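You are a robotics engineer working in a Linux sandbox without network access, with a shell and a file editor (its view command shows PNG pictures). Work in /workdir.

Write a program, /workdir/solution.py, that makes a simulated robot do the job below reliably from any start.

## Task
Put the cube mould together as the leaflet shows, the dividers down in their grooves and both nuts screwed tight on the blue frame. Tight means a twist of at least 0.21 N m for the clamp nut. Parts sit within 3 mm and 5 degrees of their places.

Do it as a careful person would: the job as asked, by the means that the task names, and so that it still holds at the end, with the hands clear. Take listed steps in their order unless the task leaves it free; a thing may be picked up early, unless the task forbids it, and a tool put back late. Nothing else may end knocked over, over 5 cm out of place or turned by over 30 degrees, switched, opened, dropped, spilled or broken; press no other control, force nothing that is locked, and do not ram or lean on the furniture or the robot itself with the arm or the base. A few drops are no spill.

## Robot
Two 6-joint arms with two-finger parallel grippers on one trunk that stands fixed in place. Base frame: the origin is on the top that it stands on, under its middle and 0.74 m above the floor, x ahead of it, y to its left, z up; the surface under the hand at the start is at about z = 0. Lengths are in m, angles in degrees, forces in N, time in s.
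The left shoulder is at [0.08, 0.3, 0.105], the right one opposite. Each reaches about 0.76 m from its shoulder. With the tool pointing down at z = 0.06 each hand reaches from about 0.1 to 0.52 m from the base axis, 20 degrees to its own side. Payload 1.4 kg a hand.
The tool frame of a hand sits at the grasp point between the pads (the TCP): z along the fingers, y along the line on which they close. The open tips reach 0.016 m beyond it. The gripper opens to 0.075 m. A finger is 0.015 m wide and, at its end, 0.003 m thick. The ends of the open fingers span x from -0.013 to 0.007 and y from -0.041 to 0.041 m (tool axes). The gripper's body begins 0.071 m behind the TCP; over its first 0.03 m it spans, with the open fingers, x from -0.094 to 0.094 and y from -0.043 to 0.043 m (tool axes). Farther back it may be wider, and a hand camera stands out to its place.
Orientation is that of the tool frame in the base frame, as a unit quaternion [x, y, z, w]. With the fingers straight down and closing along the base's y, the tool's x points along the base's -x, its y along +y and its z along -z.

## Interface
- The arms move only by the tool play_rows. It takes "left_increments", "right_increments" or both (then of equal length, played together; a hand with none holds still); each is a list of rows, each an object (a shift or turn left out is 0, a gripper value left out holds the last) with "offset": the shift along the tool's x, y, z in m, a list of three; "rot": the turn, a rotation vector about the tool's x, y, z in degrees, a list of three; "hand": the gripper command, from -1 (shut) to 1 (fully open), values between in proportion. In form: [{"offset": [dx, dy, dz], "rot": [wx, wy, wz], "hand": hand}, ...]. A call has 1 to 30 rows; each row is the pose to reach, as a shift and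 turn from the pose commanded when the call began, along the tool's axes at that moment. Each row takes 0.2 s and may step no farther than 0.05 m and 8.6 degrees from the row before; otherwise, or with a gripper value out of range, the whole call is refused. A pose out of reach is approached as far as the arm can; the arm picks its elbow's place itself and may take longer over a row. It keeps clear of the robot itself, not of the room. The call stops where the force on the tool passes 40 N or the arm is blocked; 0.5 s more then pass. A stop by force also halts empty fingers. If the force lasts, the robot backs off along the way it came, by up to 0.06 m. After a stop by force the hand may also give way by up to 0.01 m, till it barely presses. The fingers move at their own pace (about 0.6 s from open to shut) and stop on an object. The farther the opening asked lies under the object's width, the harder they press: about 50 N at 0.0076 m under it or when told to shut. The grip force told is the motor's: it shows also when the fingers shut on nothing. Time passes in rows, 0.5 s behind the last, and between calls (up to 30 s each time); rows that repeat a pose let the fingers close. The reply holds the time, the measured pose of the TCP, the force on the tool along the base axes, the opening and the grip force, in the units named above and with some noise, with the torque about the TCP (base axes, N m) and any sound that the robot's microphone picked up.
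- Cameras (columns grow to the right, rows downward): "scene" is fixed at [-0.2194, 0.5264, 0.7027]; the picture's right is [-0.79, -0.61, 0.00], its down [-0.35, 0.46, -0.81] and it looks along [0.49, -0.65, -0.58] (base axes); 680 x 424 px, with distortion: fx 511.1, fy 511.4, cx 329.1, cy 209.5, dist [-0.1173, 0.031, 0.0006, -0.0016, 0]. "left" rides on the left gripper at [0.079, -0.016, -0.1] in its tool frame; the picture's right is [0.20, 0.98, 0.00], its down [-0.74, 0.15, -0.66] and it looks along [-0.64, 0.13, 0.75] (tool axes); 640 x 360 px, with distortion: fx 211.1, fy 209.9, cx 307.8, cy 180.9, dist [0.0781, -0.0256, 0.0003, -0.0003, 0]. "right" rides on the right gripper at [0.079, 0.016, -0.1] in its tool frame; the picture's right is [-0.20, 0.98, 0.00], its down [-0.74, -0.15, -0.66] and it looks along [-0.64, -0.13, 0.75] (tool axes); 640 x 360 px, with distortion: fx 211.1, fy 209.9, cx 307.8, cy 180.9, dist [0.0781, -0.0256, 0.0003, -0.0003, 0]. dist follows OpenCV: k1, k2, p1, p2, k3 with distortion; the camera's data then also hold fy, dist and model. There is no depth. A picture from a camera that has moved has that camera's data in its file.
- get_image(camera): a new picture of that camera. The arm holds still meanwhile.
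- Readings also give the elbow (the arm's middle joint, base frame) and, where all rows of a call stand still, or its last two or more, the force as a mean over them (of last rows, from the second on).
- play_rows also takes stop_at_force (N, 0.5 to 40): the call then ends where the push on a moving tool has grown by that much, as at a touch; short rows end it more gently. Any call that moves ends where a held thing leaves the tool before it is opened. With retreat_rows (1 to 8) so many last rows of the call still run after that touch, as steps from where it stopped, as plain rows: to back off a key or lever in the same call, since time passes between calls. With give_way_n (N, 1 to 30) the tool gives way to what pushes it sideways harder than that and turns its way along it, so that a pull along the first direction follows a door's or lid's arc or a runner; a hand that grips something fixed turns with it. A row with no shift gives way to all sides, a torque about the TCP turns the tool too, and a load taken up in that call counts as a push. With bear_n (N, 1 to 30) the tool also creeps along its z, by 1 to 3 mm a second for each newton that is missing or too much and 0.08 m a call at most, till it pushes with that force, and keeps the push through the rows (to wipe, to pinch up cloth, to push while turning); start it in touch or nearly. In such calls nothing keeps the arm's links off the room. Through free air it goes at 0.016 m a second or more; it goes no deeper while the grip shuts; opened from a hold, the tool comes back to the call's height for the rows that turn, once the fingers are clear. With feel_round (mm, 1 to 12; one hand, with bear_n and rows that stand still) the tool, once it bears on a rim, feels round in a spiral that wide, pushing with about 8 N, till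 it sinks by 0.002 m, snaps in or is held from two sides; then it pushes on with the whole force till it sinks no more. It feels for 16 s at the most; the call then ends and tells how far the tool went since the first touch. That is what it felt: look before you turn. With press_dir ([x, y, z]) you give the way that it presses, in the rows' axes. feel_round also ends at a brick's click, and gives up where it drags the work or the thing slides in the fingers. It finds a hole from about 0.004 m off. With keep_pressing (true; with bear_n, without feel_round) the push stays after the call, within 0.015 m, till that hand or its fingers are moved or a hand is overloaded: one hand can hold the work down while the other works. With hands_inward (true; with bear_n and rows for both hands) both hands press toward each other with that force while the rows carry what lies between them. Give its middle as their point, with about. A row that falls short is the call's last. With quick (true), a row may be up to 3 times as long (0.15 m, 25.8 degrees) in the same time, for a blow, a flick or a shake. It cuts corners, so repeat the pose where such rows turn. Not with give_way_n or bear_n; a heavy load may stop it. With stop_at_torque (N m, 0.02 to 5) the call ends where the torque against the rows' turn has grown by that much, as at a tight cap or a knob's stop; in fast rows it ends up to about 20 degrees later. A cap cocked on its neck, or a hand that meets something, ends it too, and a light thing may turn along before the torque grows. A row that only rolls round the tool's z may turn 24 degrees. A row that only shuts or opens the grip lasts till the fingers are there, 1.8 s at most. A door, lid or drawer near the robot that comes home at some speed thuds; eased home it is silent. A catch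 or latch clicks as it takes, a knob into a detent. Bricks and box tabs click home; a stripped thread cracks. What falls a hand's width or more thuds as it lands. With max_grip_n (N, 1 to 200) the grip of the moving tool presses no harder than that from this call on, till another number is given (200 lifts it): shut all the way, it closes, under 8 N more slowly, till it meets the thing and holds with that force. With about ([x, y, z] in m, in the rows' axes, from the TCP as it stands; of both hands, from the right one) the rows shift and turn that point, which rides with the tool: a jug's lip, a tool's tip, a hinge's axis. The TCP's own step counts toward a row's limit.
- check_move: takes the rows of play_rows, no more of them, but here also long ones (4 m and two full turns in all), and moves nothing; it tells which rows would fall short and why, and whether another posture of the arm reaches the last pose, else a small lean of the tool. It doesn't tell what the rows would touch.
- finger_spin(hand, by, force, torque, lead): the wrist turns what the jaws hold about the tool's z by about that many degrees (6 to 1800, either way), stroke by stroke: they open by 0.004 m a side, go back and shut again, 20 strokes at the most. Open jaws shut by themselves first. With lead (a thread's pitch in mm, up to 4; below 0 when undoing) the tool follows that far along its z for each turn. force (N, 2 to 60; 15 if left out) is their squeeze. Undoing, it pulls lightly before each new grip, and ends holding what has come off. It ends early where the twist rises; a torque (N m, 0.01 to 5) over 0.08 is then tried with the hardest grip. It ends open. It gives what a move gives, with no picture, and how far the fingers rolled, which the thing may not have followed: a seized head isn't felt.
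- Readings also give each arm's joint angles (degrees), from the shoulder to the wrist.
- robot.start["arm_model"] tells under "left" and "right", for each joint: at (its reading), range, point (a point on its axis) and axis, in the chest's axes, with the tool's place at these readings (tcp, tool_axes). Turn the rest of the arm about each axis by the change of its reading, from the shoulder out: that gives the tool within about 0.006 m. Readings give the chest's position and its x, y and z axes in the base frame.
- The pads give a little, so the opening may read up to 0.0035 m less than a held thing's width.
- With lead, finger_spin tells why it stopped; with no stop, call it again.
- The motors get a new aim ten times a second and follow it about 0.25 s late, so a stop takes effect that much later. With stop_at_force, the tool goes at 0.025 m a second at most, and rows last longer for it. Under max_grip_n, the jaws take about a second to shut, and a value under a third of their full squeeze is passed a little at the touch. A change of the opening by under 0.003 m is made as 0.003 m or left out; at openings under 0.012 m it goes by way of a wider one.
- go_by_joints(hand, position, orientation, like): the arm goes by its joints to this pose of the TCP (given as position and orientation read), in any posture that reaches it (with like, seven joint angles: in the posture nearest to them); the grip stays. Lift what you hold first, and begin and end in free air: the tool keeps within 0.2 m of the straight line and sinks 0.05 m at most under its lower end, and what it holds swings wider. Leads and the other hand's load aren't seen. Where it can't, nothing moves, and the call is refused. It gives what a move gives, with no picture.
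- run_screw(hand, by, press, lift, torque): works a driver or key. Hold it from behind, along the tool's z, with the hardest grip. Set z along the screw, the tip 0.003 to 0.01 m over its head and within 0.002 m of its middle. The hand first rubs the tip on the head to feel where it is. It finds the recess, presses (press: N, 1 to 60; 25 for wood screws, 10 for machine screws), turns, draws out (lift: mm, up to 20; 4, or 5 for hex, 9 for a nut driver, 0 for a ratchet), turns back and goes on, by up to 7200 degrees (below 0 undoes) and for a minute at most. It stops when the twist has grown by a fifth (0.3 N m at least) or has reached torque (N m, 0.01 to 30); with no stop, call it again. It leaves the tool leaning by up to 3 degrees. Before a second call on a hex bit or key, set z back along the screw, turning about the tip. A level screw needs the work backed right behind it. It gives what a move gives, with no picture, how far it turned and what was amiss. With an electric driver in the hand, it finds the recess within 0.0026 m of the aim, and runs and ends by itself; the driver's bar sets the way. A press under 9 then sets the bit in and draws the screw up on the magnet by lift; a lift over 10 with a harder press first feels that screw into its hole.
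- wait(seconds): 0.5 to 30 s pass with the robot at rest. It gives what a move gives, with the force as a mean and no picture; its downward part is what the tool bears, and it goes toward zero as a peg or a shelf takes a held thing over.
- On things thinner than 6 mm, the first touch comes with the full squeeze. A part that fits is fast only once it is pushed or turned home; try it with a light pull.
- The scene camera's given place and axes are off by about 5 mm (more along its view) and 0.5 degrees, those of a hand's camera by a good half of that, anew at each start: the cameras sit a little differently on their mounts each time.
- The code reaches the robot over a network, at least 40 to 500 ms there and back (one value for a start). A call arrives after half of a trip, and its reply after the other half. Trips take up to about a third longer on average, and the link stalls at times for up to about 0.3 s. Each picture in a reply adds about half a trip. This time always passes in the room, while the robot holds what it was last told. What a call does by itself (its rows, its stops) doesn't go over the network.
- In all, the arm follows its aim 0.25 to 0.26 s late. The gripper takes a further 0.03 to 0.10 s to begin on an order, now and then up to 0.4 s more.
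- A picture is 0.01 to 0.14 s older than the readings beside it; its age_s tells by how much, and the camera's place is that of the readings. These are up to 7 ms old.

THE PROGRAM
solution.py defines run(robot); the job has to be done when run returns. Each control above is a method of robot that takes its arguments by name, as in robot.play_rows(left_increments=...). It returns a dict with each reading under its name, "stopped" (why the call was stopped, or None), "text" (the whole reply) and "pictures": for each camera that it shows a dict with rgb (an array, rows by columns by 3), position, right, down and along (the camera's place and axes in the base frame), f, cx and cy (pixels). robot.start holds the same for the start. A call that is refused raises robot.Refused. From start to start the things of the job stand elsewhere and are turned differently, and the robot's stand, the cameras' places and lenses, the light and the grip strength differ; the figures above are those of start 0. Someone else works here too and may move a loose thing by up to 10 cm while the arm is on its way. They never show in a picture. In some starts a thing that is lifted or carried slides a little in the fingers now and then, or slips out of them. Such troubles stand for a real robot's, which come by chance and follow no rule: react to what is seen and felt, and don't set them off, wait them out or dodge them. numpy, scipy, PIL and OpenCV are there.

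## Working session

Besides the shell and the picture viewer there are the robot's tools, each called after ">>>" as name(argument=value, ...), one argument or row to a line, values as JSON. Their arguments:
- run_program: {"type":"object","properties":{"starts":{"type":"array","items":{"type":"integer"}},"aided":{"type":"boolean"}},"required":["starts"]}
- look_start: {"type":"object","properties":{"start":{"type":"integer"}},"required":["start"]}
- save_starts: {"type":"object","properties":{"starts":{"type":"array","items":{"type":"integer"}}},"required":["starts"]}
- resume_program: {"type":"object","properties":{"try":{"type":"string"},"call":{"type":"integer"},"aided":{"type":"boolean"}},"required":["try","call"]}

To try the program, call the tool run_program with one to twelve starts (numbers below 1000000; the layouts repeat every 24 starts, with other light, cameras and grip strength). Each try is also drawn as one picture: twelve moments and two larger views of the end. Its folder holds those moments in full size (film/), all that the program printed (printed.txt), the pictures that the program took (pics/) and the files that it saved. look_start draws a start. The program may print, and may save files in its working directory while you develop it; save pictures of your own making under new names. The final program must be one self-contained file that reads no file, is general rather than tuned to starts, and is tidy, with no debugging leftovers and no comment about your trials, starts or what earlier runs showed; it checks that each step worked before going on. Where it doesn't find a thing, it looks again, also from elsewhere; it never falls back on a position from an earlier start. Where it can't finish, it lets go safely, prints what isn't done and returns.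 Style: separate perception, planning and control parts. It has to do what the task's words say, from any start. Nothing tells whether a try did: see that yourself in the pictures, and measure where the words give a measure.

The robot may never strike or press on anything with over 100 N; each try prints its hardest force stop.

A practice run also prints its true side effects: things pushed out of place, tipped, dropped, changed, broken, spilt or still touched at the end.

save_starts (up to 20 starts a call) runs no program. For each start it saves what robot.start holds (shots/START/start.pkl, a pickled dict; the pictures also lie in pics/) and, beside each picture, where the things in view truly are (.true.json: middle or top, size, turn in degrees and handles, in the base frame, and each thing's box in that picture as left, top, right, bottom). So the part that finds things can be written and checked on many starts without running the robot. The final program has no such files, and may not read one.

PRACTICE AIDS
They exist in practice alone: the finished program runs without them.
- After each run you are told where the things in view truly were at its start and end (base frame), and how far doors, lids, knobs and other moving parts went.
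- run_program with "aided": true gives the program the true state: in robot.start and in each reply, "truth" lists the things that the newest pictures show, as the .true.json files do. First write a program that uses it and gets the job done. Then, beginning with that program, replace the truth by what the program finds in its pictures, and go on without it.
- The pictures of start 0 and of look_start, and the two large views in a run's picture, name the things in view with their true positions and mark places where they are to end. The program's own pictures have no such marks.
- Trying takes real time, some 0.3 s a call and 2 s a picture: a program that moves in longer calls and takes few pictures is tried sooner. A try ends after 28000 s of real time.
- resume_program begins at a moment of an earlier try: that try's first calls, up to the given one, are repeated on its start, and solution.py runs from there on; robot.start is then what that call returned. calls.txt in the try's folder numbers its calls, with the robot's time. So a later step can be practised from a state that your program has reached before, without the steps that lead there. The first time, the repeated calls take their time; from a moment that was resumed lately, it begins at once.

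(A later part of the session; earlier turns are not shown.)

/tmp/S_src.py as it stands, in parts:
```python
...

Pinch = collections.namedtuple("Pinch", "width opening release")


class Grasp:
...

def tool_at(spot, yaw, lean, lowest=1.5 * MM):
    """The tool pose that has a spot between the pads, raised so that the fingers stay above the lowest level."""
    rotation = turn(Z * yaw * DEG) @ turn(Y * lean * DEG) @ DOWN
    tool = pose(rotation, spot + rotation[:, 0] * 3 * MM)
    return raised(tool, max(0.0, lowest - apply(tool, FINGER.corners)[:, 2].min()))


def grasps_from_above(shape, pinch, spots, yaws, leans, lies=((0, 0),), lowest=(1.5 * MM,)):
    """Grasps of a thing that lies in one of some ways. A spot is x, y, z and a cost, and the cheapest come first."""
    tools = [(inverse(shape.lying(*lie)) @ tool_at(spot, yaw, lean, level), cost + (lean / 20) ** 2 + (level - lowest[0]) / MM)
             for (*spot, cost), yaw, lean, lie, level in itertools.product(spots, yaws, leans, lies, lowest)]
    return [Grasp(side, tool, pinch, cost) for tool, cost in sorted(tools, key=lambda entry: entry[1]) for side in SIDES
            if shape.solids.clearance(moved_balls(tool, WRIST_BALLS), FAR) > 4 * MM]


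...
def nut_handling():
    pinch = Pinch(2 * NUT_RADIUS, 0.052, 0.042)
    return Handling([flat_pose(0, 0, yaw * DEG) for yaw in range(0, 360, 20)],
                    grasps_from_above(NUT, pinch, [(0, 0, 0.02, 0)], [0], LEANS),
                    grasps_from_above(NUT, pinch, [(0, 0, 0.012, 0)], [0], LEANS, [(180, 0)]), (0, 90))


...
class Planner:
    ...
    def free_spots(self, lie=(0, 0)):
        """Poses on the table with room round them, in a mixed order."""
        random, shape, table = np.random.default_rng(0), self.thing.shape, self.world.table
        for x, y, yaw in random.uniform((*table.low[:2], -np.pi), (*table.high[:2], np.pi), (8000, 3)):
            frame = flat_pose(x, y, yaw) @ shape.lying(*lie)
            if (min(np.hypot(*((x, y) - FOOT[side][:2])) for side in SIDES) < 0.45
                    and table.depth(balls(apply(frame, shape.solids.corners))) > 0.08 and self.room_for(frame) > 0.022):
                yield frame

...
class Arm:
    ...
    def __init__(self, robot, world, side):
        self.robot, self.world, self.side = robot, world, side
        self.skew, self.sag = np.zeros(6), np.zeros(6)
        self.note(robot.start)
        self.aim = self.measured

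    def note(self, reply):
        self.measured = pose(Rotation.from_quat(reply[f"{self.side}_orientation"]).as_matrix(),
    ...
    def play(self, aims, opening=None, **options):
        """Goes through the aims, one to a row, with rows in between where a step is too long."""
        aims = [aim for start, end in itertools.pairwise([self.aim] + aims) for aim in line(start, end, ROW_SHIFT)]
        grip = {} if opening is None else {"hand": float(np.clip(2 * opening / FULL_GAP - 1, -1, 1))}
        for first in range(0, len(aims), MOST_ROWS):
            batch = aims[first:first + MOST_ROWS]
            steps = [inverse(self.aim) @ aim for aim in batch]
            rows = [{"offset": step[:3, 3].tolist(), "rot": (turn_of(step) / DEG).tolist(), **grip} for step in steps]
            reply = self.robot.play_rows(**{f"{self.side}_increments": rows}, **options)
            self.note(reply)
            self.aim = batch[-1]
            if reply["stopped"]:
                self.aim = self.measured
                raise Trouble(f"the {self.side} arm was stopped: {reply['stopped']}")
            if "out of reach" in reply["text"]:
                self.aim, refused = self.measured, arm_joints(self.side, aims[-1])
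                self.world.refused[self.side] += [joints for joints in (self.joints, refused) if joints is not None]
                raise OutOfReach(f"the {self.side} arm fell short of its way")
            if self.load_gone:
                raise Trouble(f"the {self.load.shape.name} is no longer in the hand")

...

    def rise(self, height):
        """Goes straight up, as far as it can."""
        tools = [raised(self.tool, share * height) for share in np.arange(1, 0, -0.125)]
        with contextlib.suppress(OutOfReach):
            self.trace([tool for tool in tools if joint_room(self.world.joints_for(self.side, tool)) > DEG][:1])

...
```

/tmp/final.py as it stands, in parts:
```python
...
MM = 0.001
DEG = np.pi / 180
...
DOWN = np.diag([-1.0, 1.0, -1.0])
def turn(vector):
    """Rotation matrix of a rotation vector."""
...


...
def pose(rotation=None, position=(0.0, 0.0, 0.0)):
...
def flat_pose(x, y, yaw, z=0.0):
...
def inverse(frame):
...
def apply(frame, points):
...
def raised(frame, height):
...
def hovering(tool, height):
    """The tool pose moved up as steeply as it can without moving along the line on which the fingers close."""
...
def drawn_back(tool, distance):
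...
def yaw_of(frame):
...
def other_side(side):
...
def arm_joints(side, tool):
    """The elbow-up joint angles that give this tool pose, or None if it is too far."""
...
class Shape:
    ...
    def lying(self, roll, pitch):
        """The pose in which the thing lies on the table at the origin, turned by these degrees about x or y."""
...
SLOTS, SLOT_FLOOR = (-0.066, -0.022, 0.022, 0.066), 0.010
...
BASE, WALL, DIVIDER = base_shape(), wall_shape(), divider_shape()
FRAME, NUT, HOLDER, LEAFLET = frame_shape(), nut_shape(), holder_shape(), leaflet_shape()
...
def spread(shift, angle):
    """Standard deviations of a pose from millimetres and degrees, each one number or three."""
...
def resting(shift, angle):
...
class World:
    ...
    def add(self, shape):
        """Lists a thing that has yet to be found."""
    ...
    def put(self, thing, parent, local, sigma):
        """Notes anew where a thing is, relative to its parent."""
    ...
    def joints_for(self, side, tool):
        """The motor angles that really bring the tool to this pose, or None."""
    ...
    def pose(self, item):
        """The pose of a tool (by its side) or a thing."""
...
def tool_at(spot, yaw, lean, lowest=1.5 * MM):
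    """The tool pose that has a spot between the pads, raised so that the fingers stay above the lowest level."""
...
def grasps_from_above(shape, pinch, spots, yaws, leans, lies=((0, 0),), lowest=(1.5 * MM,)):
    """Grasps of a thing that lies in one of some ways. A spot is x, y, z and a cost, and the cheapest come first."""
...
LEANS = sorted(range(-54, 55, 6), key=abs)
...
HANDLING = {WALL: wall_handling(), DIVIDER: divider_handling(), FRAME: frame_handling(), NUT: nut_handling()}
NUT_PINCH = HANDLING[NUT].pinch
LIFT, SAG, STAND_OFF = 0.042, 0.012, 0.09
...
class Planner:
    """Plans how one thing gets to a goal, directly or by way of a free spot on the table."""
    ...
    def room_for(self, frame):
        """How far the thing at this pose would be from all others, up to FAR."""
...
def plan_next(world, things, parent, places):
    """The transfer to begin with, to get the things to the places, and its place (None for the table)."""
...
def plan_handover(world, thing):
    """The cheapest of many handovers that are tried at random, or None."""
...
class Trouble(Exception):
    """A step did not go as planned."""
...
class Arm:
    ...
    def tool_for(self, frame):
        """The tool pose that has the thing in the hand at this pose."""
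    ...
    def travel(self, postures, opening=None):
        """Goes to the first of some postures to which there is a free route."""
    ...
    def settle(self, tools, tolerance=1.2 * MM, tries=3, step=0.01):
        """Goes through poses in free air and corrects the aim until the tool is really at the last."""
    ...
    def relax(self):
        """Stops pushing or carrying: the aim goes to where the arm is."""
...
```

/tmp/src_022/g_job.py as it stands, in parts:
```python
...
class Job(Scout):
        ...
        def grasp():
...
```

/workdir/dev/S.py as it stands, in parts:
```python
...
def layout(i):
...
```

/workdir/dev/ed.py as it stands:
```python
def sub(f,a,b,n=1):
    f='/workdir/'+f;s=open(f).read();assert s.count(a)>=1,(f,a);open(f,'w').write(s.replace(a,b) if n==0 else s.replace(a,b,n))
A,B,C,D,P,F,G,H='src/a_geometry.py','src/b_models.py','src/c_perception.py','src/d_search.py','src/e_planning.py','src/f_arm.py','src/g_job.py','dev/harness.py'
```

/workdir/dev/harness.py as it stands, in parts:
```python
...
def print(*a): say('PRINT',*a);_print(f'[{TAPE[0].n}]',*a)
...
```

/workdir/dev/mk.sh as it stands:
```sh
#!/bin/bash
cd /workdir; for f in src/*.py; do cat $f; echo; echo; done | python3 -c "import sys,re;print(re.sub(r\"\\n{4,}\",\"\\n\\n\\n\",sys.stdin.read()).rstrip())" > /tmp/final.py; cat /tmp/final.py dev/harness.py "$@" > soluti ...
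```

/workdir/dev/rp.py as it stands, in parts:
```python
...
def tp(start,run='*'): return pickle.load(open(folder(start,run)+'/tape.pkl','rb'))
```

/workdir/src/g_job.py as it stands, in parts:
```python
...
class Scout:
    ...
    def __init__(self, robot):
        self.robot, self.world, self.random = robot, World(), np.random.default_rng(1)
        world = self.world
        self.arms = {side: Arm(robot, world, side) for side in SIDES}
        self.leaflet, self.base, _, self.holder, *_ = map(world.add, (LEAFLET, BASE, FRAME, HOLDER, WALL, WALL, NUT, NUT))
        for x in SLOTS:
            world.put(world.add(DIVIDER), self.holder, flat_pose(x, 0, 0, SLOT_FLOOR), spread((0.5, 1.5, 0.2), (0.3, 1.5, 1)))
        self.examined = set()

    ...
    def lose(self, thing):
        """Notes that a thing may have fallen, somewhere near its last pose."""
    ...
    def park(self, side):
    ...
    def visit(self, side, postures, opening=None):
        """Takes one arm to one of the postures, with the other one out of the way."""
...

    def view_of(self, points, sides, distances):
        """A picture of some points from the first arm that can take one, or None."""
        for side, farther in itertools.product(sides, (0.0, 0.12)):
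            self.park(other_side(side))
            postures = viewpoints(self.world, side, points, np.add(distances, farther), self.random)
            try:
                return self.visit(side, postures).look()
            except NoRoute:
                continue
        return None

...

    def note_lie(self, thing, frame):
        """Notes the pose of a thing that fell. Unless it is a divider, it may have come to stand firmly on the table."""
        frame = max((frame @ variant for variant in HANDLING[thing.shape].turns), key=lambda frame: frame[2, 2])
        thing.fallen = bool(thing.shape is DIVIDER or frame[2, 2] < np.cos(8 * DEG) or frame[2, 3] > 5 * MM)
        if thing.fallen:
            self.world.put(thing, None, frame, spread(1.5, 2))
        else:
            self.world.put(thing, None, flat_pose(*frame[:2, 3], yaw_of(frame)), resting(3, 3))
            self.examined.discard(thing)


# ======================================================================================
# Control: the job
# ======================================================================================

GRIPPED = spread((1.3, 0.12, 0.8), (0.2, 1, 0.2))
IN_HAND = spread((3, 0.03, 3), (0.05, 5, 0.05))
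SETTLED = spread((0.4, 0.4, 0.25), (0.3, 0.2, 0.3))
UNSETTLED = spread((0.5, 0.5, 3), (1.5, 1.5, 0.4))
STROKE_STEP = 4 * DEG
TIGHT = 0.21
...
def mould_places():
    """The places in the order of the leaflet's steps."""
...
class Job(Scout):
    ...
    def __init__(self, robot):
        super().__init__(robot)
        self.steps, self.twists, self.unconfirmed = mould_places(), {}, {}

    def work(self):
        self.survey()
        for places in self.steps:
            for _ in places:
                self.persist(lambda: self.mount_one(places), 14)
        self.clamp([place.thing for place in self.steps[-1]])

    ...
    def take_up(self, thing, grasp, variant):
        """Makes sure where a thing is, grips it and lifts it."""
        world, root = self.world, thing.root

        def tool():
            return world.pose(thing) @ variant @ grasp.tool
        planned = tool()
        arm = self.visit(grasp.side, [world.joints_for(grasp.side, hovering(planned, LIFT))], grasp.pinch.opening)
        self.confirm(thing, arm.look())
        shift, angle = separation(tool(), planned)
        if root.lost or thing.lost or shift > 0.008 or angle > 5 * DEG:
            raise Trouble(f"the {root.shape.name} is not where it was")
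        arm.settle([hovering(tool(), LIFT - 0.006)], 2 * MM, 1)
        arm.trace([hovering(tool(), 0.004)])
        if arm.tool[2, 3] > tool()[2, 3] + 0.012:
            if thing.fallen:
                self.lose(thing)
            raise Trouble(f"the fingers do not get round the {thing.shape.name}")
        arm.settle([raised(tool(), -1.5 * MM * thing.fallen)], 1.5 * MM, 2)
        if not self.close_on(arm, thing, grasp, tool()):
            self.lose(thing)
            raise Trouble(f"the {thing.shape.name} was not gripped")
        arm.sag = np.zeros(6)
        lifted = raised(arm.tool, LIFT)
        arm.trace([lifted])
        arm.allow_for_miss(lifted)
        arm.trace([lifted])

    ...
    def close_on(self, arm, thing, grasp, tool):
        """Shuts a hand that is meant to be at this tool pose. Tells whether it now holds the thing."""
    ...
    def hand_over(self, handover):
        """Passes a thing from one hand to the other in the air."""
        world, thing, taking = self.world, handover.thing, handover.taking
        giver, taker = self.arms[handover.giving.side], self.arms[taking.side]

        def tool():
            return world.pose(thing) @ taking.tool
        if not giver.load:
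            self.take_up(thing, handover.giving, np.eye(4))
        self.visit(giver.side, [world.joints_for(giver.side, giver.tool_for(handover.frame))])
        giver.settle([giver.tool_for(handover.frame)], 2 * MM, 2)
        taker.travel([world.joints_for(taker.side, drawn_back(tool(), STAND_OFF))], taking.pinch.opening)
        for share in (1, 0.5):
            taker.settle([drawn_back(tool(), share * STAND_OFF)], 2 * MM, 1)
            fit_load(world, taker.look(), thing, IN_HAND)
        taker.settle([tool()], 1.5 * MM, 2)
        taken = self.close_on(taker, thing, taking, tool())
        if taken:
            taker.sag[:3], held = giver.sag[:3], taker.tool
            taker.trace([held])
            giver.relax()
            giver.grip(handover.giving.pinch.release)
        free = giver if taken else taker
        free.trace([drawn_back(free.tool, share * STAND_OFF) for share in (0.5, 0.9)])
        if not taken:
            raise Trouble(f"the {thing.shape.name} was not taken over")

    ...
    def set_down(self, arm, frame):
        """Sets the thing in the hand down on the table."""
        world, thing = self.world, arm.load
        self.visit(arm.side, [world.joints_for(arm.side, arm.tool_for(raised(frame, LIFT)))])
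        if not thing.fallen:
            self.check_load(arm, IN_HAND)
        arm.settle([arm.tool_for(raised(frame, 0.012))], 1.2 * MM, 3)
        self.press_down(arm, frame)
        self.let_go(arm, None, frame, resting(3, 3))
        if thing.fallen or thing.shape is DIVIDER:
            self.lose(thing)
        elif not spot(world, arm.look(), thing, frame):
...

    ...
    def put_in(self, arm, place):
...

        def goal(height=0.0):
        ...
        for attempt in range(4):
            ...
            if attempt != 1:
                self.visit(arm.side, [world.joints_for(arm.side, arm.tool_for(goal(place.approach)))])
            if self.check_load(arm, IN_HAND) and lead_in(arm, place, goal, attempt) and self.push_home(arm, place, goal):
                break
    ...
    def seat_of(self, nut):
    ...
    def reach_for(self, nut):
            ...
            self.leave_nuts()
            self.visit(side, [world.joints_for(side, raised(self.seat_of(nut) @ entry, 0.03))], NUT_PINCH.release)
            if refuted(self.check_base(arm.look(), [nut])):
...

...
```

```bash
cd /workdir; cat > /tmp/c.py <<'EOF'
import sys;sys.path.insert(0,'/workdir/dev')
from rp import *
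np.set_printoptions(precision=3,suppress=True,linewidth=200)
for a in sys.argv[1:]:
    st,f,t=map(int,a.split(':'));L=tp(st,os.environ.get('RUN','*'))
    for n in range(f,t+1):
        nm,kw,r=L[n]
        if nm!='play_rows': print(n,nm);continue
        k=[k for k in kw if 'increments' in k][0];sd=k.split('_')[0];rows=kw[k]
        print(st,n,sd,len(rows),rows[-1].get('hand'),'t',r['clock'],np.array(r[sd+'_position']),'gap',r[sd+'_finger_gap'],'gf',r[sd+'_finger_force'],'F',r[sd+'_ft_force'],(r['stopped'] or '')[:20])
EOF
python3 /tmp/c.py 93:365:369 93:445:450 121:177:181 123:193:196 98:205:207
```

```text
93 365 right 2 None t 726.4 [ 0.233 -0.355  0.058] gap 0.0216 gf 0.0 F [0.1, -1.0, 0.1] 
93 366 right 4 -1.0 t 728.0 [ 0.232 -0.355  0.057] gap 0.0055 gf 54.2 F [-1.5, 0.6, -1.0] 
93 367 right 6 None t 729.6 [ 0.234 -0.354  0.098] gap 0.0 gf 41.4 F [-0.7, -1.1, -0.7] stopped in row 6 (ri
93 368 right 4 -0.6799999999999999 t 731.1 [ 0.234 -0.355  0.098] gap 0.0121 gf 0.1 F [-0.2, 0.6, -0.4] 
93 369 right 6 None t 732.9 [ 0.234 -0.356  0.148] gap 0.0121 gf 0.1 F [0.1, 0.2, -1.3] 
93 445 right 4 -1.0 t 929.4 [ 0.445 -0.448  0.016] gap 0.0156 gf 54.3 F [1.1, 0.5, 2.1] 
93 446 right 6 None t 931.2 [ 0.445 -0.447  0.048] gap 0.0156 gf 54.5 F [-1.0, -0.8, -3.6] 
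93 447 right 2 None t 932.1 [ 0.445 -0.447  0.053] gap 0.0156 gf 53.6 F [0.8, -0.4, -4.7] 
93 448 right 4 None t 934.7 [ 0.358 -0.417  0.151] gap 0.0 gf 41.8 F [-0.1, 0.2, -0.6] stopped in row 4 (ri
93 449 right 4 -0.6799999999999999 t 936.2 [ 0.358 -0.417  0.151] gap 0.0121 gf 0.1 F [-0.9, 0.3, -0.2] 
93 450 left 2 None t 937.2 [0.222 0.417 0.187] gap 0.0748 gf 0.2 F [-0.8, -1.1, -0.5] 
121 177 right 4 -1.0 t 405.1 [ 0.387 -0.013  0.039] gap 0.0158 gf 57.6 F [-1.6, -0.4, 1.7] 
121 178 right 6 None t 406.8 [ 0.382 -0.016  0.067] gap 0.0158 gf 58.2 F [-4.9, -3.4, -5.2] 
121 179 right 3 None t 408.0 [ 0.387 -0.015  0.076] gap 0.0158 gf 57.9 F [0.3, 2.6, -4.1] 
121 180 right 9 None t 410.1 [ 0.374 -0.2    0.092] gap 0.0 gf 41.2 F [0.6, 0.5, 0.3] stopped in row 6 (ri
121 181 right 4 -0.6799999999999999 t 411.7 [ 0.374 -0.2    0.092] gap 0.012 gf 0.0 F [-0.5, 0.6, -0.6] 
123 193 left 4 -1.0 t 546.1 [0.442 0.092 0.034] gap 0.0158 gf 54.8 F [-1.1, 0.8, -0.2] 
123 194 left 6 None t 548.1 [0.443 0.093 0.066] gap 0.0158 gf 55.2 F [-0.3, -0.3, -3.4] 
123 195 left 2 None t 549.4 [0.444 0.092 0.078] gap 0.0 gf 42.6 F [1.0, -0.9, -0.7] stopped in row 2 (le
123 196 left 4 -0.6799999999999999 t 551.2 [0.444 0.091 0.078] gap 0.0121 gf 0.0 F [-0.9, 0.0, -0.8] 
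98 205 left 4 -1.0 t 477.7 [0.222 0.101 0.055] gap 0.0054 gf 57.6 F [0.6, -0.1, -0.2] 
98 206 left 6 None t 479.3 [0.223 0.1   0.092] gap 0.0 gf 44.6 F [-0.3, -0.2, -0.3] stopped in row 5 (le
98 207 left 4 -0.6799999999999999 t 481.0 [0.223 0.1   0.092] gap 0.0119 gf 0.0 F [-0.4, -0.4, -0.3] 
```

```bash
cd /workdir; cat > /tmp/g.sh <<'EOF'
#!/bin/bash
d=$(ls -d /workdir/runs/${RUN:-*}_start$1 | tail -1)
awk -F'[][]' -v a=$2 -v b=$3 '$2>=a && $2<=b' $d/log.txt | grep -E "${4:-find_fallen|PRINT|hold |take_up|close_on|hand_over|sign 1|press_down}" | grep -v "take_up gap" | sed -E 's/ +/ /g;s/\[ /[/g;s/stopped in row/row/;s/the commanded pose.*//;s/Trouble: //;s/find_fallen/ff/;s/PRINT//;s/\.0([],])/\1/g' | cut -c1-${W:-130}
EOF
chmod +x /tmp/g.sh; /tmp/g.sh 120 440 470; echo; /tmp/g.sh 121 560 592; echo;  /tmp/g.sh 122 50 115; echo; /tmp/g.sh 93 367 410; echo; /tmp/g.sh 93 448 480;  /tmp/g.sh 93 506 590
```

```text
[440]  INJECT nut (0.363,-0.257,0.135,107)
[442]  the nut is no longer in the hand
[451] ff 3 nut [361. -272. 15.] up [-0. 1. -0.] [[365, -270, 15, 90]]
[455] ff 5 nut [361. -271. 15.] up [-1. -0. 0.] [[365, -270, 15, 90]]
[455]  no way was found to bring a nut to its place
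[463] ff 3 nut [361. -272. 15.] up [0.01 1. 0. ] [[365, -270, 15, 90]]
[467] ff 5 nut [361. -273. 15.] up [-0.01 -1. 0. ] [[365, -270, 15, 90]]
[467]  no way was found to bring a nut to its place

[562]  INJECT nut (0.442,-0.260,0.110,149)
[564]  the nut is no longer in the hand
[573] ff 3 nut [435. -263. 8.] up [-0.01 -0. -1. ] [[442, -264, 8, 180]]
[577] ff 5 nut [434. -263. 8.] up [-0.01 -0. -1. ] [[442, -264, 8, 180]]
[577]  no way was found to bring a nut to its place
[585] ff 3 nut [435. -264. 8.] up [-0.01 0. -1. ] [[442, -264, 8, 180]]
[590] ff 5 nut [435. -264. 8.] up [0. 0.01 -1. ] [[442, -264, 8, 180]]
[590]  no way was found to bring a nut to its place

[50] close_on True gap 0.0158 miss [-0.7 0.1 1.9 0.2 -0.2 0.1]
[53]  INJECT wall (0.473,0.361,0.077,-130)
[55]  the wall is no longer in the hand
[65] ff 3 wall [485. 348. 17.] up [-0.05 0.99 0.11] [[478, 346, 17, 84]]
[69] ff 5 wall [485. 347. 17.] up [-0.04 0.99 0.09] [[478, 346, 17, 84]]
[69] hand_over left cost 10.2 (0.438,-0.003,0.152,-26)
[69] take_up wall left lean 6 at [-33. 9.5 25. ] width 50 fallen True
[71] sign 1 0.39
[74]  the fingers do not get round the wall
[83] ff 3 wall [487. 348. 19.] up [0.04 -0.99 0.12] [[478, 346, 17, 84]]
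[87] ff 5 wall [487. 348. 18.] up [0.04 -0.99 0.11] [[478, 346, 17, 84]]
[87] hand_over left cost 10.1 (0.234,-0.097,0.119,176)
[87] take_up wall left lean 7 at [-27. -9.5 25. ] width 50 fallen True
[89] sign 1 0.52
[94] close_on True gap 0.0499 miss [-0.3 -0.5 3.9 -0.1 0.1 -0. ]
[109] close_on True gap 0.0158 miss [-0.9 -0.5 0.9 0.2 -0.1 0.1]
[113] hand_over done
[113] hold wall right cost 0.5 -> table (-0.058,0.112,0.000,21) up [0. 0. 1.]
[114]  the right arm has no free route
[115] hold wall right cost 0.5 -> table (-0.058,0.112,0.000,21) up [0. 0. 1.]
[115]  the right arm has no free route
[115] hold wall right cost 0.5 -> table (-0.058,0.112,0.000,21) up [0. 0. 1.]
[115]  the right arm has no free route
[115] hold wall right cost 0.5 -> table (-0.058,0.112,0.000,21) up [0. 0. 1.]
[115]  the right arm has no free route
[115] hold wall right cost 0.5 -> table (-0.058,0.112,0.000,21) up [0. 0. 1.]
[115]  the right arm has no free route
[115] hold wall right cost 0.5 -> table (-0.058,0.112,0.000,21) up [0. 0. 1.]
[115]  the right arm has no free route
[115] hold wall right cost 0.5 -> table (-0.058,0.112,0.000,21) up [0. 0. 1.]
[115]  the right arm has no free route
[115] hold wall right cost 0.5 -> table (-0.058,0.112,0.000,21) up [0. 0. 1.]
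[115]  the right arm has no free route
[115] hold wall right cost 0.5 -> table (-0.058,0.112,0.000,21) up [0. 0. 1.]
[115]  the right arm has no free route
[115] hold wall right cost 0.5 -> table (-0.058,0.112,0.000,21) up [0. 0. 1.]
[115]  the right arm has no free route
[115] hold wall right cost 0.5 -> table (-0.058,0.112,0.000,21) up [0. 0. 1.]
[115]  the right arm has no free route
[115]  Giving up: the right arm has no free route
[115] hold wall right cost 0.1 -> table (0.013,0.101,0.000,24) up [0. 0. 1.]

[367]  the right arm was stopped: row 6 (right hand): the held thing left the tool; 
[377] ff 3 divider [237. -348. 31.] up [-0.01 1. 0. ] [[245, -348, 35, 0]]
[381] ff 5 divider [238. -350. 31.] up [0.01 1. 0. ] [[245, -348, 35, 0]]
[381]  no way was found to bring a divider to its place
[389] ff 3 divider [235. -350. 31.] up [-0. 1. 0.] [[245, -348, 35, 0]]
[393] ff 5 divider [238. -349. 31.] up [0.01 1. 0. ] [[245, -348, 35, 0]]
[393]  no way was found to bring a divider to its place
[401] ff 3 divider [238. -347. 31.] up [0.01 1. 0. ] [[245, -348, 35, 0]]
[405] ff 5 divider [237. -349. 32.] up [0.05 0.02 1. ] [[245, -348, 35, 0]]
[405] hold divider right cost 0.3 -> base (-0.084,0.000,0.012,0) up [0. 0. 1.]
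[405] take_up divider right lean 8 at [-0. -2.98 47.69] width 6 fallen True
[407] sign 1 0.09

[448]  the right arm was stopped: row 4 (right hand): the held thing left the tool; 
[457] ff 3 frame [417. -434. 6.] up [-0. -0. 1.] [[425, -433, 6, 0]]
[461] ff 5 frame [418. -434. 6.] up [-0. -0. 1.] [[425, -433, 6, 0]]
[463] hold frame right cost 0.2 -> base (0.000,0.000,0.062,0) up [0. 0. 1.]
[463] take_up frame right lean 0 at [3. 33. 17.5] width 16 fallen False
[468]  the fingers do not get round the frame
[470] hold frame right cost 0.2 -> base (0.000,0.000,0.062,0) up [0. 0. 1.]
[470] take_up frame right lean 0 at [3. 33. 17.5] width 16 fallen False
[477] close_on True gap 0.0156 miss [-0.8 -0.2 -0.3 0.3 0.2 -0.1]
[506]  INJECT nut (0.389,0.247,0.038,-0)
[508]  the nut is no longer in the hand
[518] ff 3 nut [385. 244. 8.] up [0. 0. 1.] [[393, 239, 8, 0]]
[522] ff 5 nut [385. 244. 8.] up [0. 0.01 1. ] [[393, 239, 8, 0]]
[524] hold nut left cost 1.4 -> base (0.120,0.000,0.082,0) up [0. 0. 1.]
[524] take_up nut left lean 24 at [-2.74 0. 18.96] width 29 fallen False
[532] close_on True gap 0.0286 miss [0. 0.6 0.4 -0.1 0.2 0.1]
[547] press_down miss [0. -0.4 0.4 0.5 0.5 0.1] F [0.6 -2.2 4. ]
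[551] hold nut left cost 3.6 -> table (0.206,-0.074,0.000,-64) up [0. 0. 1.]
[551] take_up nut left lean 24 at [-2.74 0. 21.22] width 29 fallen False
[558] close_on True gap 0.0288 miss [0.2 0.7 0.1 -0. -0.1 -0.2]
[565] press_down miss [-0.9 -0.1 0. -0.1 0. 0.2] F [0.8 -0.4 2.3]
[569] hold nut right cost 0.0 -> base (-0.120,0.000,0.082,0) up [0. 0. 1.]
[569] take_up nut right lean 0 at [-3. 0. 20.] width 29 fallen False
[577] close_on True gap 0.0288 miss [-0. -0. 0.1 -0.1 -0.2 -0.2]
```

```bash
cd /workdir; python3 /tmp/c.py 93:464:469 122:70:75 | cut -c1-110; /tmp/l.sh 93 461 468 | cut -c1-120; echo; /tmp/g.sh 123 80 150; echo; /tmp/g.sh 98 206 330;  /tmp/g.sh 98 386 470
```

```text
93 464 right 11 0.06666666666666665 t 980.8 [ 0.42  -0.47   0.066] gap 0.04 gf 0.0 F [-1.0, 0.7, -0.9] 
465 get_image
93 466 right 2 None t 982.3 [ 0.417 -0.469  0.059] gap 0.04 gf 0.2 F [1.9, -0.5, 0.0] 
93 467 right 2 None t 983.3 [ 0.416 -0.467  0.056] gap 0.04 gf 0.0 F [0.9, -0.9, 0.0] 
93 468 right 5 None t 984.9 [ 0.417 -0.468  0.029] gap 0.04 gf 0.0 F [0.3, 0.4, 1.0] 
93 469 right 4 0.38666666666666694 t 986.4 [ 0.417 -0.468  0.029] gap 0.0519 gf 0.1 F [0.5, -0.4, 0.4] 
122 70 left 16 1.0 t 225.7 [0.455 0.324 0.077] gap 0.075 gf 0.1 F [-1.6, 0.3, -0.5] 
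71 get_image
122 72 left 2 None t 228.1 [0.457 0.325 0.073] gap 0.075 gf 0.1 F [5.3, 0.9, 0.6] 
122 73 left 2 None t 229.4 [0.453 0.323 0.062] gap 0.075 gf 0.1 F [-0.5, -0.3, 0.2] 
122 74 left 5 None t 231.2 [0.456 0.322 0.038] gap 0.0749 gf 0.0 F [0.7, 0.7, 4.8] 
122 75 left 7 None t 233.5 [0.455 0.323 0.085] gap 0.075 gf 0.1 F [-0.5, -0.4, -1.0] 
[461] sign 5 0.84
[461] find_fallen 5 frame [418. -434. 6.] up [-0. -0. 1.] [[425.0, -433.0, 6.0, 0]]
[463] spot right frame (0.416,-0.433,-0.000,-7) [-1.7 0.5 -0. -0. -0. 0. ]
[463] hold frame right cost 0.2 -> base (0.000,0.000,0.062,0) up [0. 0. 1.]
[463] take_up frame right lean 0 at [3. 33. 17.5] width 16 fallen False
[465] spot right frame (0.415,-0.432,0.000,-7) [-1. 1.2 0. -0. 0. 0.1]
[468] PRINT Trouble: the fingers do not get round the frame

[80]  the wall is no longer in the hand
[89] ff 3 wall [262. -284. 20.] up [0. -1. -0.] [[266, -284, 20, 90]]
[93] ff 5 wall [261. -285. 20.] up [0. -1. -0.01] [[266, -284, 20, 90]]
[93] hand_over right cost 8.9 (0.310,0.115,0.143,-1)
[93] take_up wall right lean 15 at [-2.9 -10.51 25. ] width 50 fallen True
[96] sign 1 0.78
[103] close_on True gap 0.0499 miss [0.6 1.7 -0.4 -0.3 0.2 0.3]
[114]  the left arm cannot reach there
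[114] hand_over right cost 8.4 (0.310,0.115,0.143,-1)
[129] close_on True gap 0.0158 miss [-0.2 -0.9 0. 0.2 0. 0. ]
[133] hand_over done
[133] hold wall left cost 0.0 -> table (0.292,0.014,0.000,-115) up [0. 0. 1.]
[141] press_down miss [4. 3.6 0.4 0.8 -1.1 -0.2] F [0.8 0.2 5.1]

[206]  the left arm was stopped: row 5 (left hand): the held thing left the tool; 
[216] ff 3 divider [240. 94. 32.] up [0.23 0. 0.97] [[216, 95, 35, 10]]
[220] ff 5 divider [237. 96. 31.] up [0.17 -0.99 0.03] [[216, 95, 35, 10]]
[220] hold divider left cost 5.8 -> table (0.372,0.454,0.000,-125) up [0. 0. 1.]
[220] take_up divider left lean 47 at [-0. 19.27 27.01] width 6 fallen True
[222] sign 1 0.04
[226] close_on True gap 0.0054 miss [-0. -0.5 0.8 -0.1 0. 0.3]
[234] press_down miss [-3.6 4.7 4.3 2.3 0.9 0.2] F [-0.4 -0.6 4.1]
[245] ff 3 divider [372. 459. 29.] up [-0.01 1. 0. ] [[359, 453, 28, 90]]
[249] ff 5 divider [372. 459. 29.] up [-0.04 1. 0. ] [[359, 453, 28, 90]]
[249] hold divider left cost 4.4 -> table (0.148,0.160,0.000,-102) up [0. 0. 1.]
[249] take_up divider left lean 42 at [-0. 23.51 27.23] width 6 fallen True
[251] sign 1 0.16
[258] close_on True gap 0.0054 miss [-1.6 0.3 1.1 -0. 0.3 -0.1]
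[261]  the left arm was stopped: row 24 (left hand): the held thing left the tool; 
[271] ff 3 divider [151. 173. 3.] up [1. 0. -0.] [[132, 175, 3, 90]]
[275] ff 5 divider [150. 173. 3.] up [1. 0. 0.] [[132, 175, 3, 90]]
[275] hold divider left cost 1.3 -> table (0.212,0.475,0.003,-77) up [-1. 0. 0.]
[275] take_up divider left lean 6 at [-14.34 0. 22.02] width 57 fallen True
[277] sign 1 0.88
[280]  the left arm fell short of its way
[281] hold divider left cost 1.3 -> table (0.212,0.475,0.003,-77) up [-1. 0. 0.]
[281] take_up divider left lean 6 at [-14.34 0. 34.02] width 57 fallen True
[283] sign 1 0.87
[289] close_on True gap 0.0562 miss [-1. -0.3 -1.4 0.2 0. 0. ]
[297] press_down miss [-0.2 1.2 -0.4 0. 0.1 0.5] F [0.7 -1.6 7.2]
[308] ff 3 divider [217. 452. 3.] up [-1. -0.01 -0. ] [[206, 448, 3, 90]]
[312] ff 5 divider [216. 451. 3.] up [1. 0. 0.] [[206, 448, 3, 90]]
[312] hold divider left cost 4.4 -> table (0.412,0.336,0.000,129) up [0. 0. 1.]
[312] take_up divider left lean 36 at [-14.27 0. 34.57] width 57 fallen True
[314] sign 1 0.84
[320] close_on True gap 0.0562 miss [2.5 -0.6 0.1 0.2 1.6 0.8]
[328] press_down miss [-5.5 -2.1 1.6 -0.5 1.7 -0.3] F [-0.4 2.1 3.4]
[386]  INJECT divider (0.224,0.038,0.088,43)
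[388]  the divider is no longer in the hand
[397] ff 3 divider [235. -4. 6.] up [1. -0.01 0. ] [[213, -4, 9, 92]]
[402] ff 5 divider [228. 5. 12.] up [-1. 0. 0.] [[213, -4, 9, 92]]
[402] hold divider left cost 6.4 -> table (0.212,0.475,0.003,-77) up [-1. 0. 0.]
[402] take_up divider left lean 6 at [-16.14 -2.98 25. ] width 50 fallen True
[405] sign 1 0.34
[412] close_on True gap 0.0486 miss [0.7 0.6 2.7 0. -0.4 0.1]
[420] press_down miss [-3.1 -2. 1. 0. 0. 0. ] F [-1.1 -0.2 7.7]
[431] ff 3 divider [227. 451. 3.] up [-1. -0. -0.] [[216, 449, 3, 90]]
[435] ff 5 divider [226. 451. 3.] up [1. -0. -0.] [[216, 449, 3, 90]]
[435] hold divider left cost 4.4 -> table (0.412,0.336,0.000,129) up [0. 0. 1.]
[435] take_up divider left lean 36 at [-14.27 0. 34.57] width 57 fallen True
[437] sign 1 0.84
[444] close_on True gap 0.0562 miss [2.1 -0.5 0.3 0.3 1.8 0.7]
[450] press_down miss [-4.8 -2.5 2.2 -0.1 1.8 -0.1] F [-0.1 0.4 4.2]
[461] ff 3 divider [417. 336. 25.] up [-0.01 -0. 1. ] [[401, 328, 25, 0]]
[465] ff 5 divider [416. 336. 25.] up [0.01 -0. 1. ] [[401, 328, 25, 0]]
[465] hold divider left cost 0.2 -> base (-0.028,0.000,0.012,0) up [0. 0. 1.]
[465] take_up divider left lean 6 at [-0. -2.98 47.69] width 6 fallen True
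[467] sign 1 0.51
```

```bash
cd /workdir; /tmp/g.sh 120 218 345; echo;  /tmp/g.sh 121 51 150; /tmp/g.sh 121 297 350;  /tmp/g.sh 123 335 420
```

```text
[218]  the right arm was stopped: row 3 (right hand): the held thing left the tool; 
[227] ff 3 divider [288. -607. 3.] up [-1. -0. 0.] [[292, -600, 3, 90]]
[231] ff 5 divider [288. -607. 3.] up [-1. 0. -0.01] [[292, -600, 3, 90]]
[231] hold divider right cost 6.1 -> table (0.012,-0.617,0.000,-175) up [0. 0. 1.]
[231] take_up divider right lean 48 at [-13.71 0. 22.99] width 57 fallen True
[233] sign 1 0.7
[240] close_on True gap 0.0557 miss [-5.3 -1.9 1.7 0.1 -1.5 -0.4]
[243]  the right arm was stopped: row 18 (right hand): the held thing left the tool; 
[253] ff 3 divider [2. -646. 3.] up [1. -0. -0.] [[9, -638, 3, 90]]
[257] ff 5 divider [1. -645. 3.] up [1. -0.01 0. ] [[9, -638, 3, 90]]
[257] hold divider right cost 5.2 -> table (0.020,-0.610,0.000,-24) up [0. 0. 1.]
[257] take_up divider right lean 36 at [-14.27 0. 34.57] width 57 fallen True
[259] sign 1 0.81
[266] close_on True gap 0.0561 miss [2.9 -1.8 -2.1 0.8 0.8 -0.2]
[269]  the right arm was stopped: row 7 (right hand): the held thing left the tool; 
[279] ff 3 divider [3. -614. 3.] up [1. -0. 0.] [[10, -606, 3, 90]]
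[283] ff 5 divider [3. -613. 3.] up [-1. 0. -0.] [[10, -606, 3, 90]]
[283] hold divider right cost 4.8 -> table (0.020,-0.610,0.000,-24) up [0. 0. 1.]
[283] take_up divider right lean 36 at [-14.27 0. 34.57] width 57 fallen True
[285] sign 1 0.84
[292] close_on True gap 0.0561 miss [2.6 -1.3 -1.7 0.7 0.7 -0.6]
[299] press_down miss [3.7 -3. 5.8 -1. -1.3 -0.3] F [-1.5 0.2 5.3]
[310] ff 3 divider [20. -614. 25.] up [0.01 -0. 1. ] [[27, -608, 25, 0]]
[314] ff 5 divider [20. -614. 25.] up [0.01 -0. 1. ] [[27, -608, 25, 0]]
[314] hold divider right cost 0.7 -> base (-0.028,0.000,0.012,0) up [0. 0. 1.]
[314] take_up divider right lean 0 at [-0. -3. 48.] width 6 fallen True
[316] sign 1 0.34
[323] close_on True gap 0.0055 miss [-0.6 -0.1 2. 0.3 0.1 -0.1]
[341] press_down miss [0.1 -2.5 -1.3 -1. 0.1 0. ] F [-0.6 -0.3 4.6]
[345] hold divider right cost 2.7 -> base (-0.084,0.000,0.012,0) up [0. 0. 1.]
[345] take_up divider right lean 6 at [-0. -2.98 48.31] width 6 fallen False

[51]  INJECT wall (0.297,-0.170,0.105,-134)
[53]  the wall is no longer in the hand
[62] ff 3 wall [325. -190. 20.] up [0. -1. -0.] [[333, -191, 20, 90]]
[66] ff 5 wall [324. -191. 21.] up [0. 1. -0.01] [[333, -191, 20, 90]]
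[66] hand_over right cost 7.0 (0.247,-0.113,0.116,133)
[66] take_up wall right lean 0 at [12. 9.5 25. ] width 50 fallen True
[68] sign 1 0.84
[74] close_on True gap 0.05 miss [-0.6 0.6 1. 0.1 0. -0.2]
[91] close_on True gap 0.0158 miss [-0.5 1.5 1.3 -0.2 -0.4 0.2]
[95] hand_over done
[95] hold wall left cost 0.0 -> table (0.202,0.016,0.000,75) up [0. 0. 1.]
[101] press_down miss [3.2 -0. -1. -0.2 -0.5 -0.1] F [0.2 -2.1 2.4]
[112] ff 3 wall [204. 17. 25.] up [-0. 0.01 1. ] [[213, 16, 25, 0]]
[116] ff 5 wall [205. 17. 25.] up [0. -0. 1.] [[213, 16, 25, 0]]
[118] hold wall right cost 0.0 -> base (0.000,0.033,0.012,0) up [0. 0. 1.]
[118] take_up wall right lean 0 at [3. -0. 37.] width 16 fallen False
[127] close_on True gap 0.0158 miss [1.5 0.4 1.2 0.1 0.2 0.1]
[143] press_down miss [-1.4 -0.7 -0.8 -0.2 0.8 0.2] F [1.1 -0.7 4.9]
[147] hold wall left cost 0.4 -> table (0.382,-0.018,0.000,-74) up [0. 0. 1.]
[147] take_up wall left lean 12 at [-2.93 0. 36.38] width 16 fallen False
[297]  INJECT divider (0.207,-0.542,0.045,-66)
[299]  the divider is no longer in the hand
[309] ff 3 divider [205. -543. 31.] up [-0. 1. 0.01] [[213, -540, 35, 0]]
[313] ff 5 divider [205. -546. 33.] up [-0.08 -0.99 -0.14] [[213, -540, 35, 0]]
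[313] hold divider right cost 4.4 -> table (0.232,0.041,0.000,76) up [0. 0. 1.]
[313] take_up divider right lean 50 at [-0. 23.51 27.23] width 6 fallen True
[315] sign 1 0.22
[319] close_on True gap 0.0055 miss [-1.5 -0.7 1.2 0.3 -0.1 -0. ]
[326] press_down miss [1. -1.9 9.9 -1.9 -0. 0.7] F [-1.6 1.8 7.5]
[338] ff 3 divider [230. 42. 29.] up [0. 1. -0.01] [[241, 42, 28, 90]]
[342] ff 5 divider [230. 42. 29.] up [0. 1. -0.] [[241, 42, 28, 90]]
[342] hold divider right cost 4.4 -> table (0.232,0.041,0.000,76) up [0. 0. 1.]
[342] take_up divider right lean 42 at [-0. 23.51 27.23] width 6 fallen True
[346] sign 1 0.6
[335]  INJECT divider (0.229,-0.458,0.070,-43)
[337]  the divider is no longer in the hand
[347] ff 3 divider [292. -402. 10.] up [-0.97 -0.01 0.22] [[299, -396, 10, 107]]
[351] ff 5 divider [292. -400. 6.] up [1. -0. -0.01] [[299, -396, 10, 107]]
[351] hold divider right cost 4.8 -> table (0.260,-0.096,0.000,178) up [0. 0. 1.]
[351] take_up divider right lean 36 at [-14.27 0. 34.57] width 57 fallen True
[353] sign 1 0.81
[359] close_on True gap 0.0561 miss [-0.4 -0.5 1. 0.3 0.1 0.3]
[367] press_down miss [-6.8 -4.2 2.1 -0.8 2.4 -0.3] F [0.4 -0.2 3.4]
[379] ff 3 divider [283. -94. 3.] up [1. 0. 0.01] [[285, -92, 3, 90]]
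[384] ff 5 divider [283. -93. 3.] up [1. 0. 0.01] [[285, -92, 3, 90]]
[384] hold divider right cost 0.0 -> table (0.195,-0.132,0.003,-64) up [-1. 0. 0.]
[384] take_up divider right lean 0 at [-13.8 0. 22. ] width 57 fallen True
[386] sign 1 0.82
[393] close_on True gap 0.0561 miss [0.1 0.3 -0.1 -0.4 0.2 0. ]
[399] press_down miss [-0.5 0.1 0.5 0.1 0. 0. ] F [0.8 -1.1 8.4]
[410] ff 3 divider [206. -153. 3.] up [-1. 0. 0.] [[211, -152, 3, 90]]
[414] ff 5 divider [207. -153. 3.] up [1. -0. -0.] [[211, -152, 3, 90]]
[414] hold divider right cost 4.4 -> table (0.260,-0.096,0.000,178) up [0. 0. 1.]
[414] take_up divider right lean 36 at [-14.27 0. 34.57] width 57 fallen True
[416] sign 1 0.89
```

```bash
cd /workdir; cat > /tmp/e3.py <<'EOF'
import sys;sys.path.insert(0,'/workdir/dev')
from ed import *
sub(P,'''def tool_at(spot, yaw, lean, lowest=1.5 * MM):
    """The tool pose that has a spot between the pads, raised so that the fingers stay above the lowest level."""
    rotation = turn(Z * yaw * DEG) @ turn(Y * lean * DEG) @ DOWN
    tool = pose(rotation, spot + rotation[:, 0] * 3 * MM)
''','''def tool_at(spot, yaw, lean, lowest=1.5 * MM, held=PAD_MIDDLE):
    """The tool pose that has its held point at a spot, raised so that the fingers stay above the lowest level."""
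    rotation = turn(Z * yaw * DEG) @ turn(Y * lean * DEG) @ DOWN
    tool = pose(rotation, spot - rotation @ held)
''')
sub(P,'''Pinch = collections.namedtuple("Pinch", "width opening release")
''','''Pinch = collections.namedtuple("Pinch", "width opening release")
PAD_MIDDLE, PAD_END = np.array([-3, 0, 0]) * MM, np.array([0.5, 0, 10]) * MM
''')
sub(P,'''lies=((0, 0),), lowest=(1.5 * MM,)):''','''lies=((0, 0),), lowest=(1.5 * MM,), held=PAD_MIDDLE):''')
sub(P,'''tool_at(spot, yaw, lean, level), cost''','''tool_at(spot, yaw, lean, level, held), cost''')
sub(P,'''                    grasps_from_above(NUT, pinch, [(0, 0, 0.012, 0)], [0], LEANS, [(180, 0)]), (0, 90))''',
'''                    grasps_from_above(NUT, pinch, [(0, 0, 0.011, 0)], [0], LEANS[9:], held=PAD_END)
                    + grasps_from_above(NUT, pinch, [(0, 0, 0.005, 0)], [0], LEANS, [(180, 0)], held=PAD_END), (0, 90))''')
sub(P,'''random.uniform((*table.low[:2], -np.pi),''','''random.uniform((0.08, table.low[1], -np.pi),''')
sub(F,'''    def rise(self, height):''','''    def go_to(self, tool, opening=None):
        """Travels to a true tool pose. If there is no route, later plans keep away from that posture."""
        joints = self.world.joints_for(self.side, tool)
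        try:
            self.travel([joints], opening)
        except NoRoute:
            self.refuse(joints)
            raise

    def refuse(self, *postures):
        self.world.refused[self.side] += [joints for joints in postures if joints is not None]

    def rise(self, height):''')
sub(F,'''                self.aim, refused = self.measured, arm_joints(self.side, aims[-1])
                self.world.refused[self.side] += [joints for joints in (self.joints, refused) if joints is not None]
''','''                self.aim = self.measured
                self.refuse(self.joints, arm_joints(self.side, aims[-1]))
''')
sub(G,'''    def view_of(self, points''','''    def bring(self, side, tool, opening=None):
        """Takes one hand to a true pose, with the other arm out of the way."""
        self.park(other_side(side))
        self.arms[side].go_to(tool, opening)
        return self.arms[side]

    def view_of(self, points''')
sub(G,'''self.visit(grasp.side, [world.joints_for(grasp.side, hovering(planned, LIFT))], grasp.pinch.opening)''','''self.bring(grasp.side, hovering(planned, LIFT), grasp.pinch.opening)''')
sub(G,'''self.visit(giver.side, [world.joints_for(giver.side, giver.tool_for(handover.frame))])''','''self.bring(giver.side, giver.tool_for(handover.frame))''')
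sub(G,'''taker.travel([world.joints_for(taker.side, drawn_back(tool(), STAND_OFF))], taking.pinch.opening)''','''taker.go_to(drawn_back(tool(), STAND_OFF), taking.pinch.opening)''')
sub(G,'''self.visit(arm.side, [world.joints_for(arm.side, arm.tool_for(raised(frame, LIFT)))])''','''self.bring(arm.side, arm.tool_for(raised(frame, LIFT)))''')
sub(G,'''self.visit(arm.side, [world.joints_for(arm.side, arm.tool_for(goal(place.approach)))])''','''self.bring(arm.side, arm.tool_for(goal(place.approach)))''')
sub(G,'''self.visit(side, [world.joints_for(side, raised(self.seat_of(nut) @ entry, 0.03))], NUT_PINCH.release)''','''self.bring(side, raised(self.seat_of(nut) @ entry, 0.03), NUT_PINCH.release)''')
sub(G,'''        if arm.tool[2, 3] > tool()[2, 3] + 0.012:
            if thing.fallen:
                self.lose(thing)
            raise Trouble(f"the fingers do not get round the {thing.shape.name}")
        arm.settle([raised(tool(), -1.5 * MM * thing.fallen)], 1.5 * MM, 2)
        if not self.close_on(arm, thing, grasp, tool()):
''','''        arm.settle([raised(tool(), -1.5 * MM * thing.fallen)], 1.5 * MM, 2)
        if arm.tool[2, 3] > tool()[2, 3] + 0.008 or not self.close_on(arm, thing, grasp, tool()):
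            arm.relax()
''')
sub(G,'''        for x in SLOTS:
            world.put(world.add(DIVIDER), self.holder, flat_pose(x, 0, 0, SLOT_FLOOR), spread((0.5, 1.5, 0.2), (0.3, 1.5, 1)))
''','''        self.homes = [(DIVIDER, self.holder, flat_pose(x, 0, 0, SLOT_FLOOR)) for x in SLOTS]
        for shape, parent, local in self.homes:
            world.put(world.add(shape), parent, local, spread((0.5, 1.5, 0.2), (0.3, 1.5, 1)))
''')
s=open('/workdir/'+G).read()
a=s.index('    def note_lie(self');b=s.index('# =====',a)
s=s[:a]+'''    def note_lie(self, thing, frame):
        """Notes the pose of a thing that fell. It may have come to sit in a slot or its place, or to stand firmly."""
        world, shape = self.world, thing.shape
        frame = max((frame @ variant for variant in HANDLING[shape].turns), key=lambda frame: frame[2, 2])
        if shape is NUT:
            frame = frame @ flat_pose(0, 0, np.arctan2(frame[2, 1], frame[2, 0]))
        thing.fallen = False
        for kind, parent, local in self.homes:
            miss, axis = inverse(world.pose(parent) @ local) @ frame, X if shape is DIVIDER else Z
            if (kind is shape and abs(axis @ miss[:3, :3] @ axis) > 0.96 and (shape is DIVIDER or miss[2, 2] > 0)
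                    and np.linalg.norm(apply(miss, shape.solids.centre) - shape.solids.centre) < 0.008):
                return world.put(thing, parent, local, spread(2, (5, 5, 2)))
        if shape is not DIVIDER and frame[2, 2] > np.cos(8 * DEG) and frame[2, 3] < 5 * MM:
            self.examined.discard(thing)
            return world.put(thing, None, flat_pose(*frame[:2, 3], yaw_of(frame)), resting(3, 3))
        thing.fallen = True
        return world.put(thing, None, frame, spread(1.5, 2))


'''+s[b:]
open('/workdir/'+G,'w').write(s)
sub(G,'''mould_places(), {}, {}
''','''mould_places(), {}, {}
        self.homes += [(place.shape, self.base, place.local) for places in self.steps for place in places]
''')
sub(G,'places), 14)','places), 20)')
EOF
python3 /tmp/e3.py; dev/mk.sh dev/inj.py; cat > dev/fp.py <<'EOF'
"""plans for fallen things at random places: python3 dev/fp.py kind layouts..."""
import sys;sys.path.insert(0,'/workdir/dev')
from S import *
kind=sys.argv[1];rng=np.random.default_rng(5)
LIES=dict(nut=[(180,0),(0,90)],divider=[(0,90),(90,0)],wall=[(90,0),(-90,0)],frame=[(0,0)])
for i in map(int,sys.argv[2:]):
    out=[]
    for lie in LIES[kind]*2:
        w,th,_=layout(i);t=th[kind][0];base=th['base'][0];was=w.pose(t)[:2,3];pl=Planner(w,t)
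        places=[p for s in mould_places() for p in s if p.shape is t.shape]
        for k in range(3000):
            c=was+(w.pose(base)[:2,3]-was)*rng.uniform(0,1)+rng.normal(0,0.03,2);F=flat_pose(*c,rng.uniform(-np.pi,np.pi))@t.shape.lying(*lie)
            if pl.room_for(F)>0.001: break
        room=pl.room_for(F);w.put(t,None,F,spread(1.5,2));t.fallen=True;steps='';t0=time.process_time()
        for n in range(6):
            tr,place=plan_next(w,[t],base,places)
            if tr is None and kind=='wall':
                h=plan_handover(w,t)
                if h: steps+='H';w.put(t,h.taking.side,inverse(h.taking.tool),spread(1,1)).pinch=h.taking.pinch;w.joints[h.taking.side]=w.parking[h.taking.side][0];continue
            if tr is None: steps+='-NONE';break
            if place: steps+='M';break
            G=tr.goal.local;up=G[2,2]>.9;steps+='u' if up else 'h';w.put(t,None,G,spread(1.5,2));t.fallen=kind=='divider' or not up
        out.append(f'{steps}'+(f'({lie[0]} {c[0]:.2f},{c[1]:.2f} r{room*1000:.0f})' if 'M' not in steps else '')+f':{time.process_time()-t0:.0f}s')
    print(i,*out,flush=True)
EOF
export OMP_NUM_THREADS=1; (timeout 550 python3 dev/fp.py nut 0 1 2 3 4 5 6 7 8 9 10 11 > /tmp/m0.txt 2>&1 & timeout 550 python3 dev/fp.py divider 0 1 2 3 4 5 6 7 8 9 10 11 > /tmp/m1.txt 2>&1; wait); cat /tmp/m0.txt /tmp/m1.txt
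```

```text
0 -NONE(180 0.40,-0.01 r40):26s -NONE(0 0.44,0.02 r40):12s -NONE(180 0.37,-0.09 r40):25s -NONE(0 0.30,-0.10 r8):11s
1 -NONE(180 0.40,-0.17 r40):12s -NONE(0 0.38,-0.19 r15):7s -NONE(180 0.42,-0.20 r33):10s -NONE(0 0.44,-0.02 r40):7s
2 hhhhhh(180 0.32,0.31 r40):151s -NONE(0 0.38,0.37 r40):9s hhhhhh(180 0.33,0.37 r40):147s hhhhhh(0 0.33,0.35 r40):127s
0 -NONE(0 0.30,-0.38 r25):7s -NONE(90 0.22,-0.42 r9):7s -NONE(0 0.27,-0.41 r11):7s -NONE(90 0.32,-0.42 r25):9s
1 huM:92s -NONE(90 0.23,-0.40 r15):6s -NONE(0 0.27,-0.36 r18):7s -NONE(90 0.19,-0.33 r40):13s
2 -NONE(0 0.29,0.05 r14):9s -NONE(90 0.32,0.08 r33):6s -NONE(0 0.34,0.09 r5):8s -NONE(90 0.28,0.11 r1):6s
3 -NONE(0 0.25,-0.42 r5):7s -NONE(90 0.25,-0.42 r6):5s -NONE(0 0.25,-0.42 r3):6s -NONE(90 0.18,-0.42 r8):6s
4 -NONE(0 0.21,-0.22 r8):7s -NONE(90 0.22,-0.20 r18):14s -NONE(0 0.26,-0.22 r5):7s -NONE(90 0.28,-0.21 r20):6s
5 huM:80s -NONE(90 0.20,-0.34 r40):13s uM:7s -NONE(90 0.22,-0.34 r40):8s
6 -NONE(0 0.18,-0.20 r16):6s -NONE(90 0.22,-0.23 r10):5s -NONE(0 0.26,-0.24 r2):6s -NONE(90 0.21,-0.21 r12):5s
7 -NONE(0 0.20,-0.16 r3):7s -NONE(90 0.19,-0.16 r36):13s -NONE(0 0.19,-0.16 r14):7s -NONE(90 0.21,-0.21 r3):6s
8 -NONE(0 0.27,-0.10 r8):6s -NONE(90 0.25,0.01 r19):7s huM:57s uM:12s
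9 -NONE(0 0.33,-0.21 r26):6s -NONE(90 0.16,-0.19 r9):6s -NONE(0 0.31,-0.18 r8):6s -NONE(90 0.26,-0.17 r1):6s
10 -NONE(0 0.37,-0.16 r5):5s -NONE(90 0.27,-0.23 r15):5s -NONE(0 0.32,-0.26 r1):6s -NONE(90 0.29,-0.21 r4):5s
```

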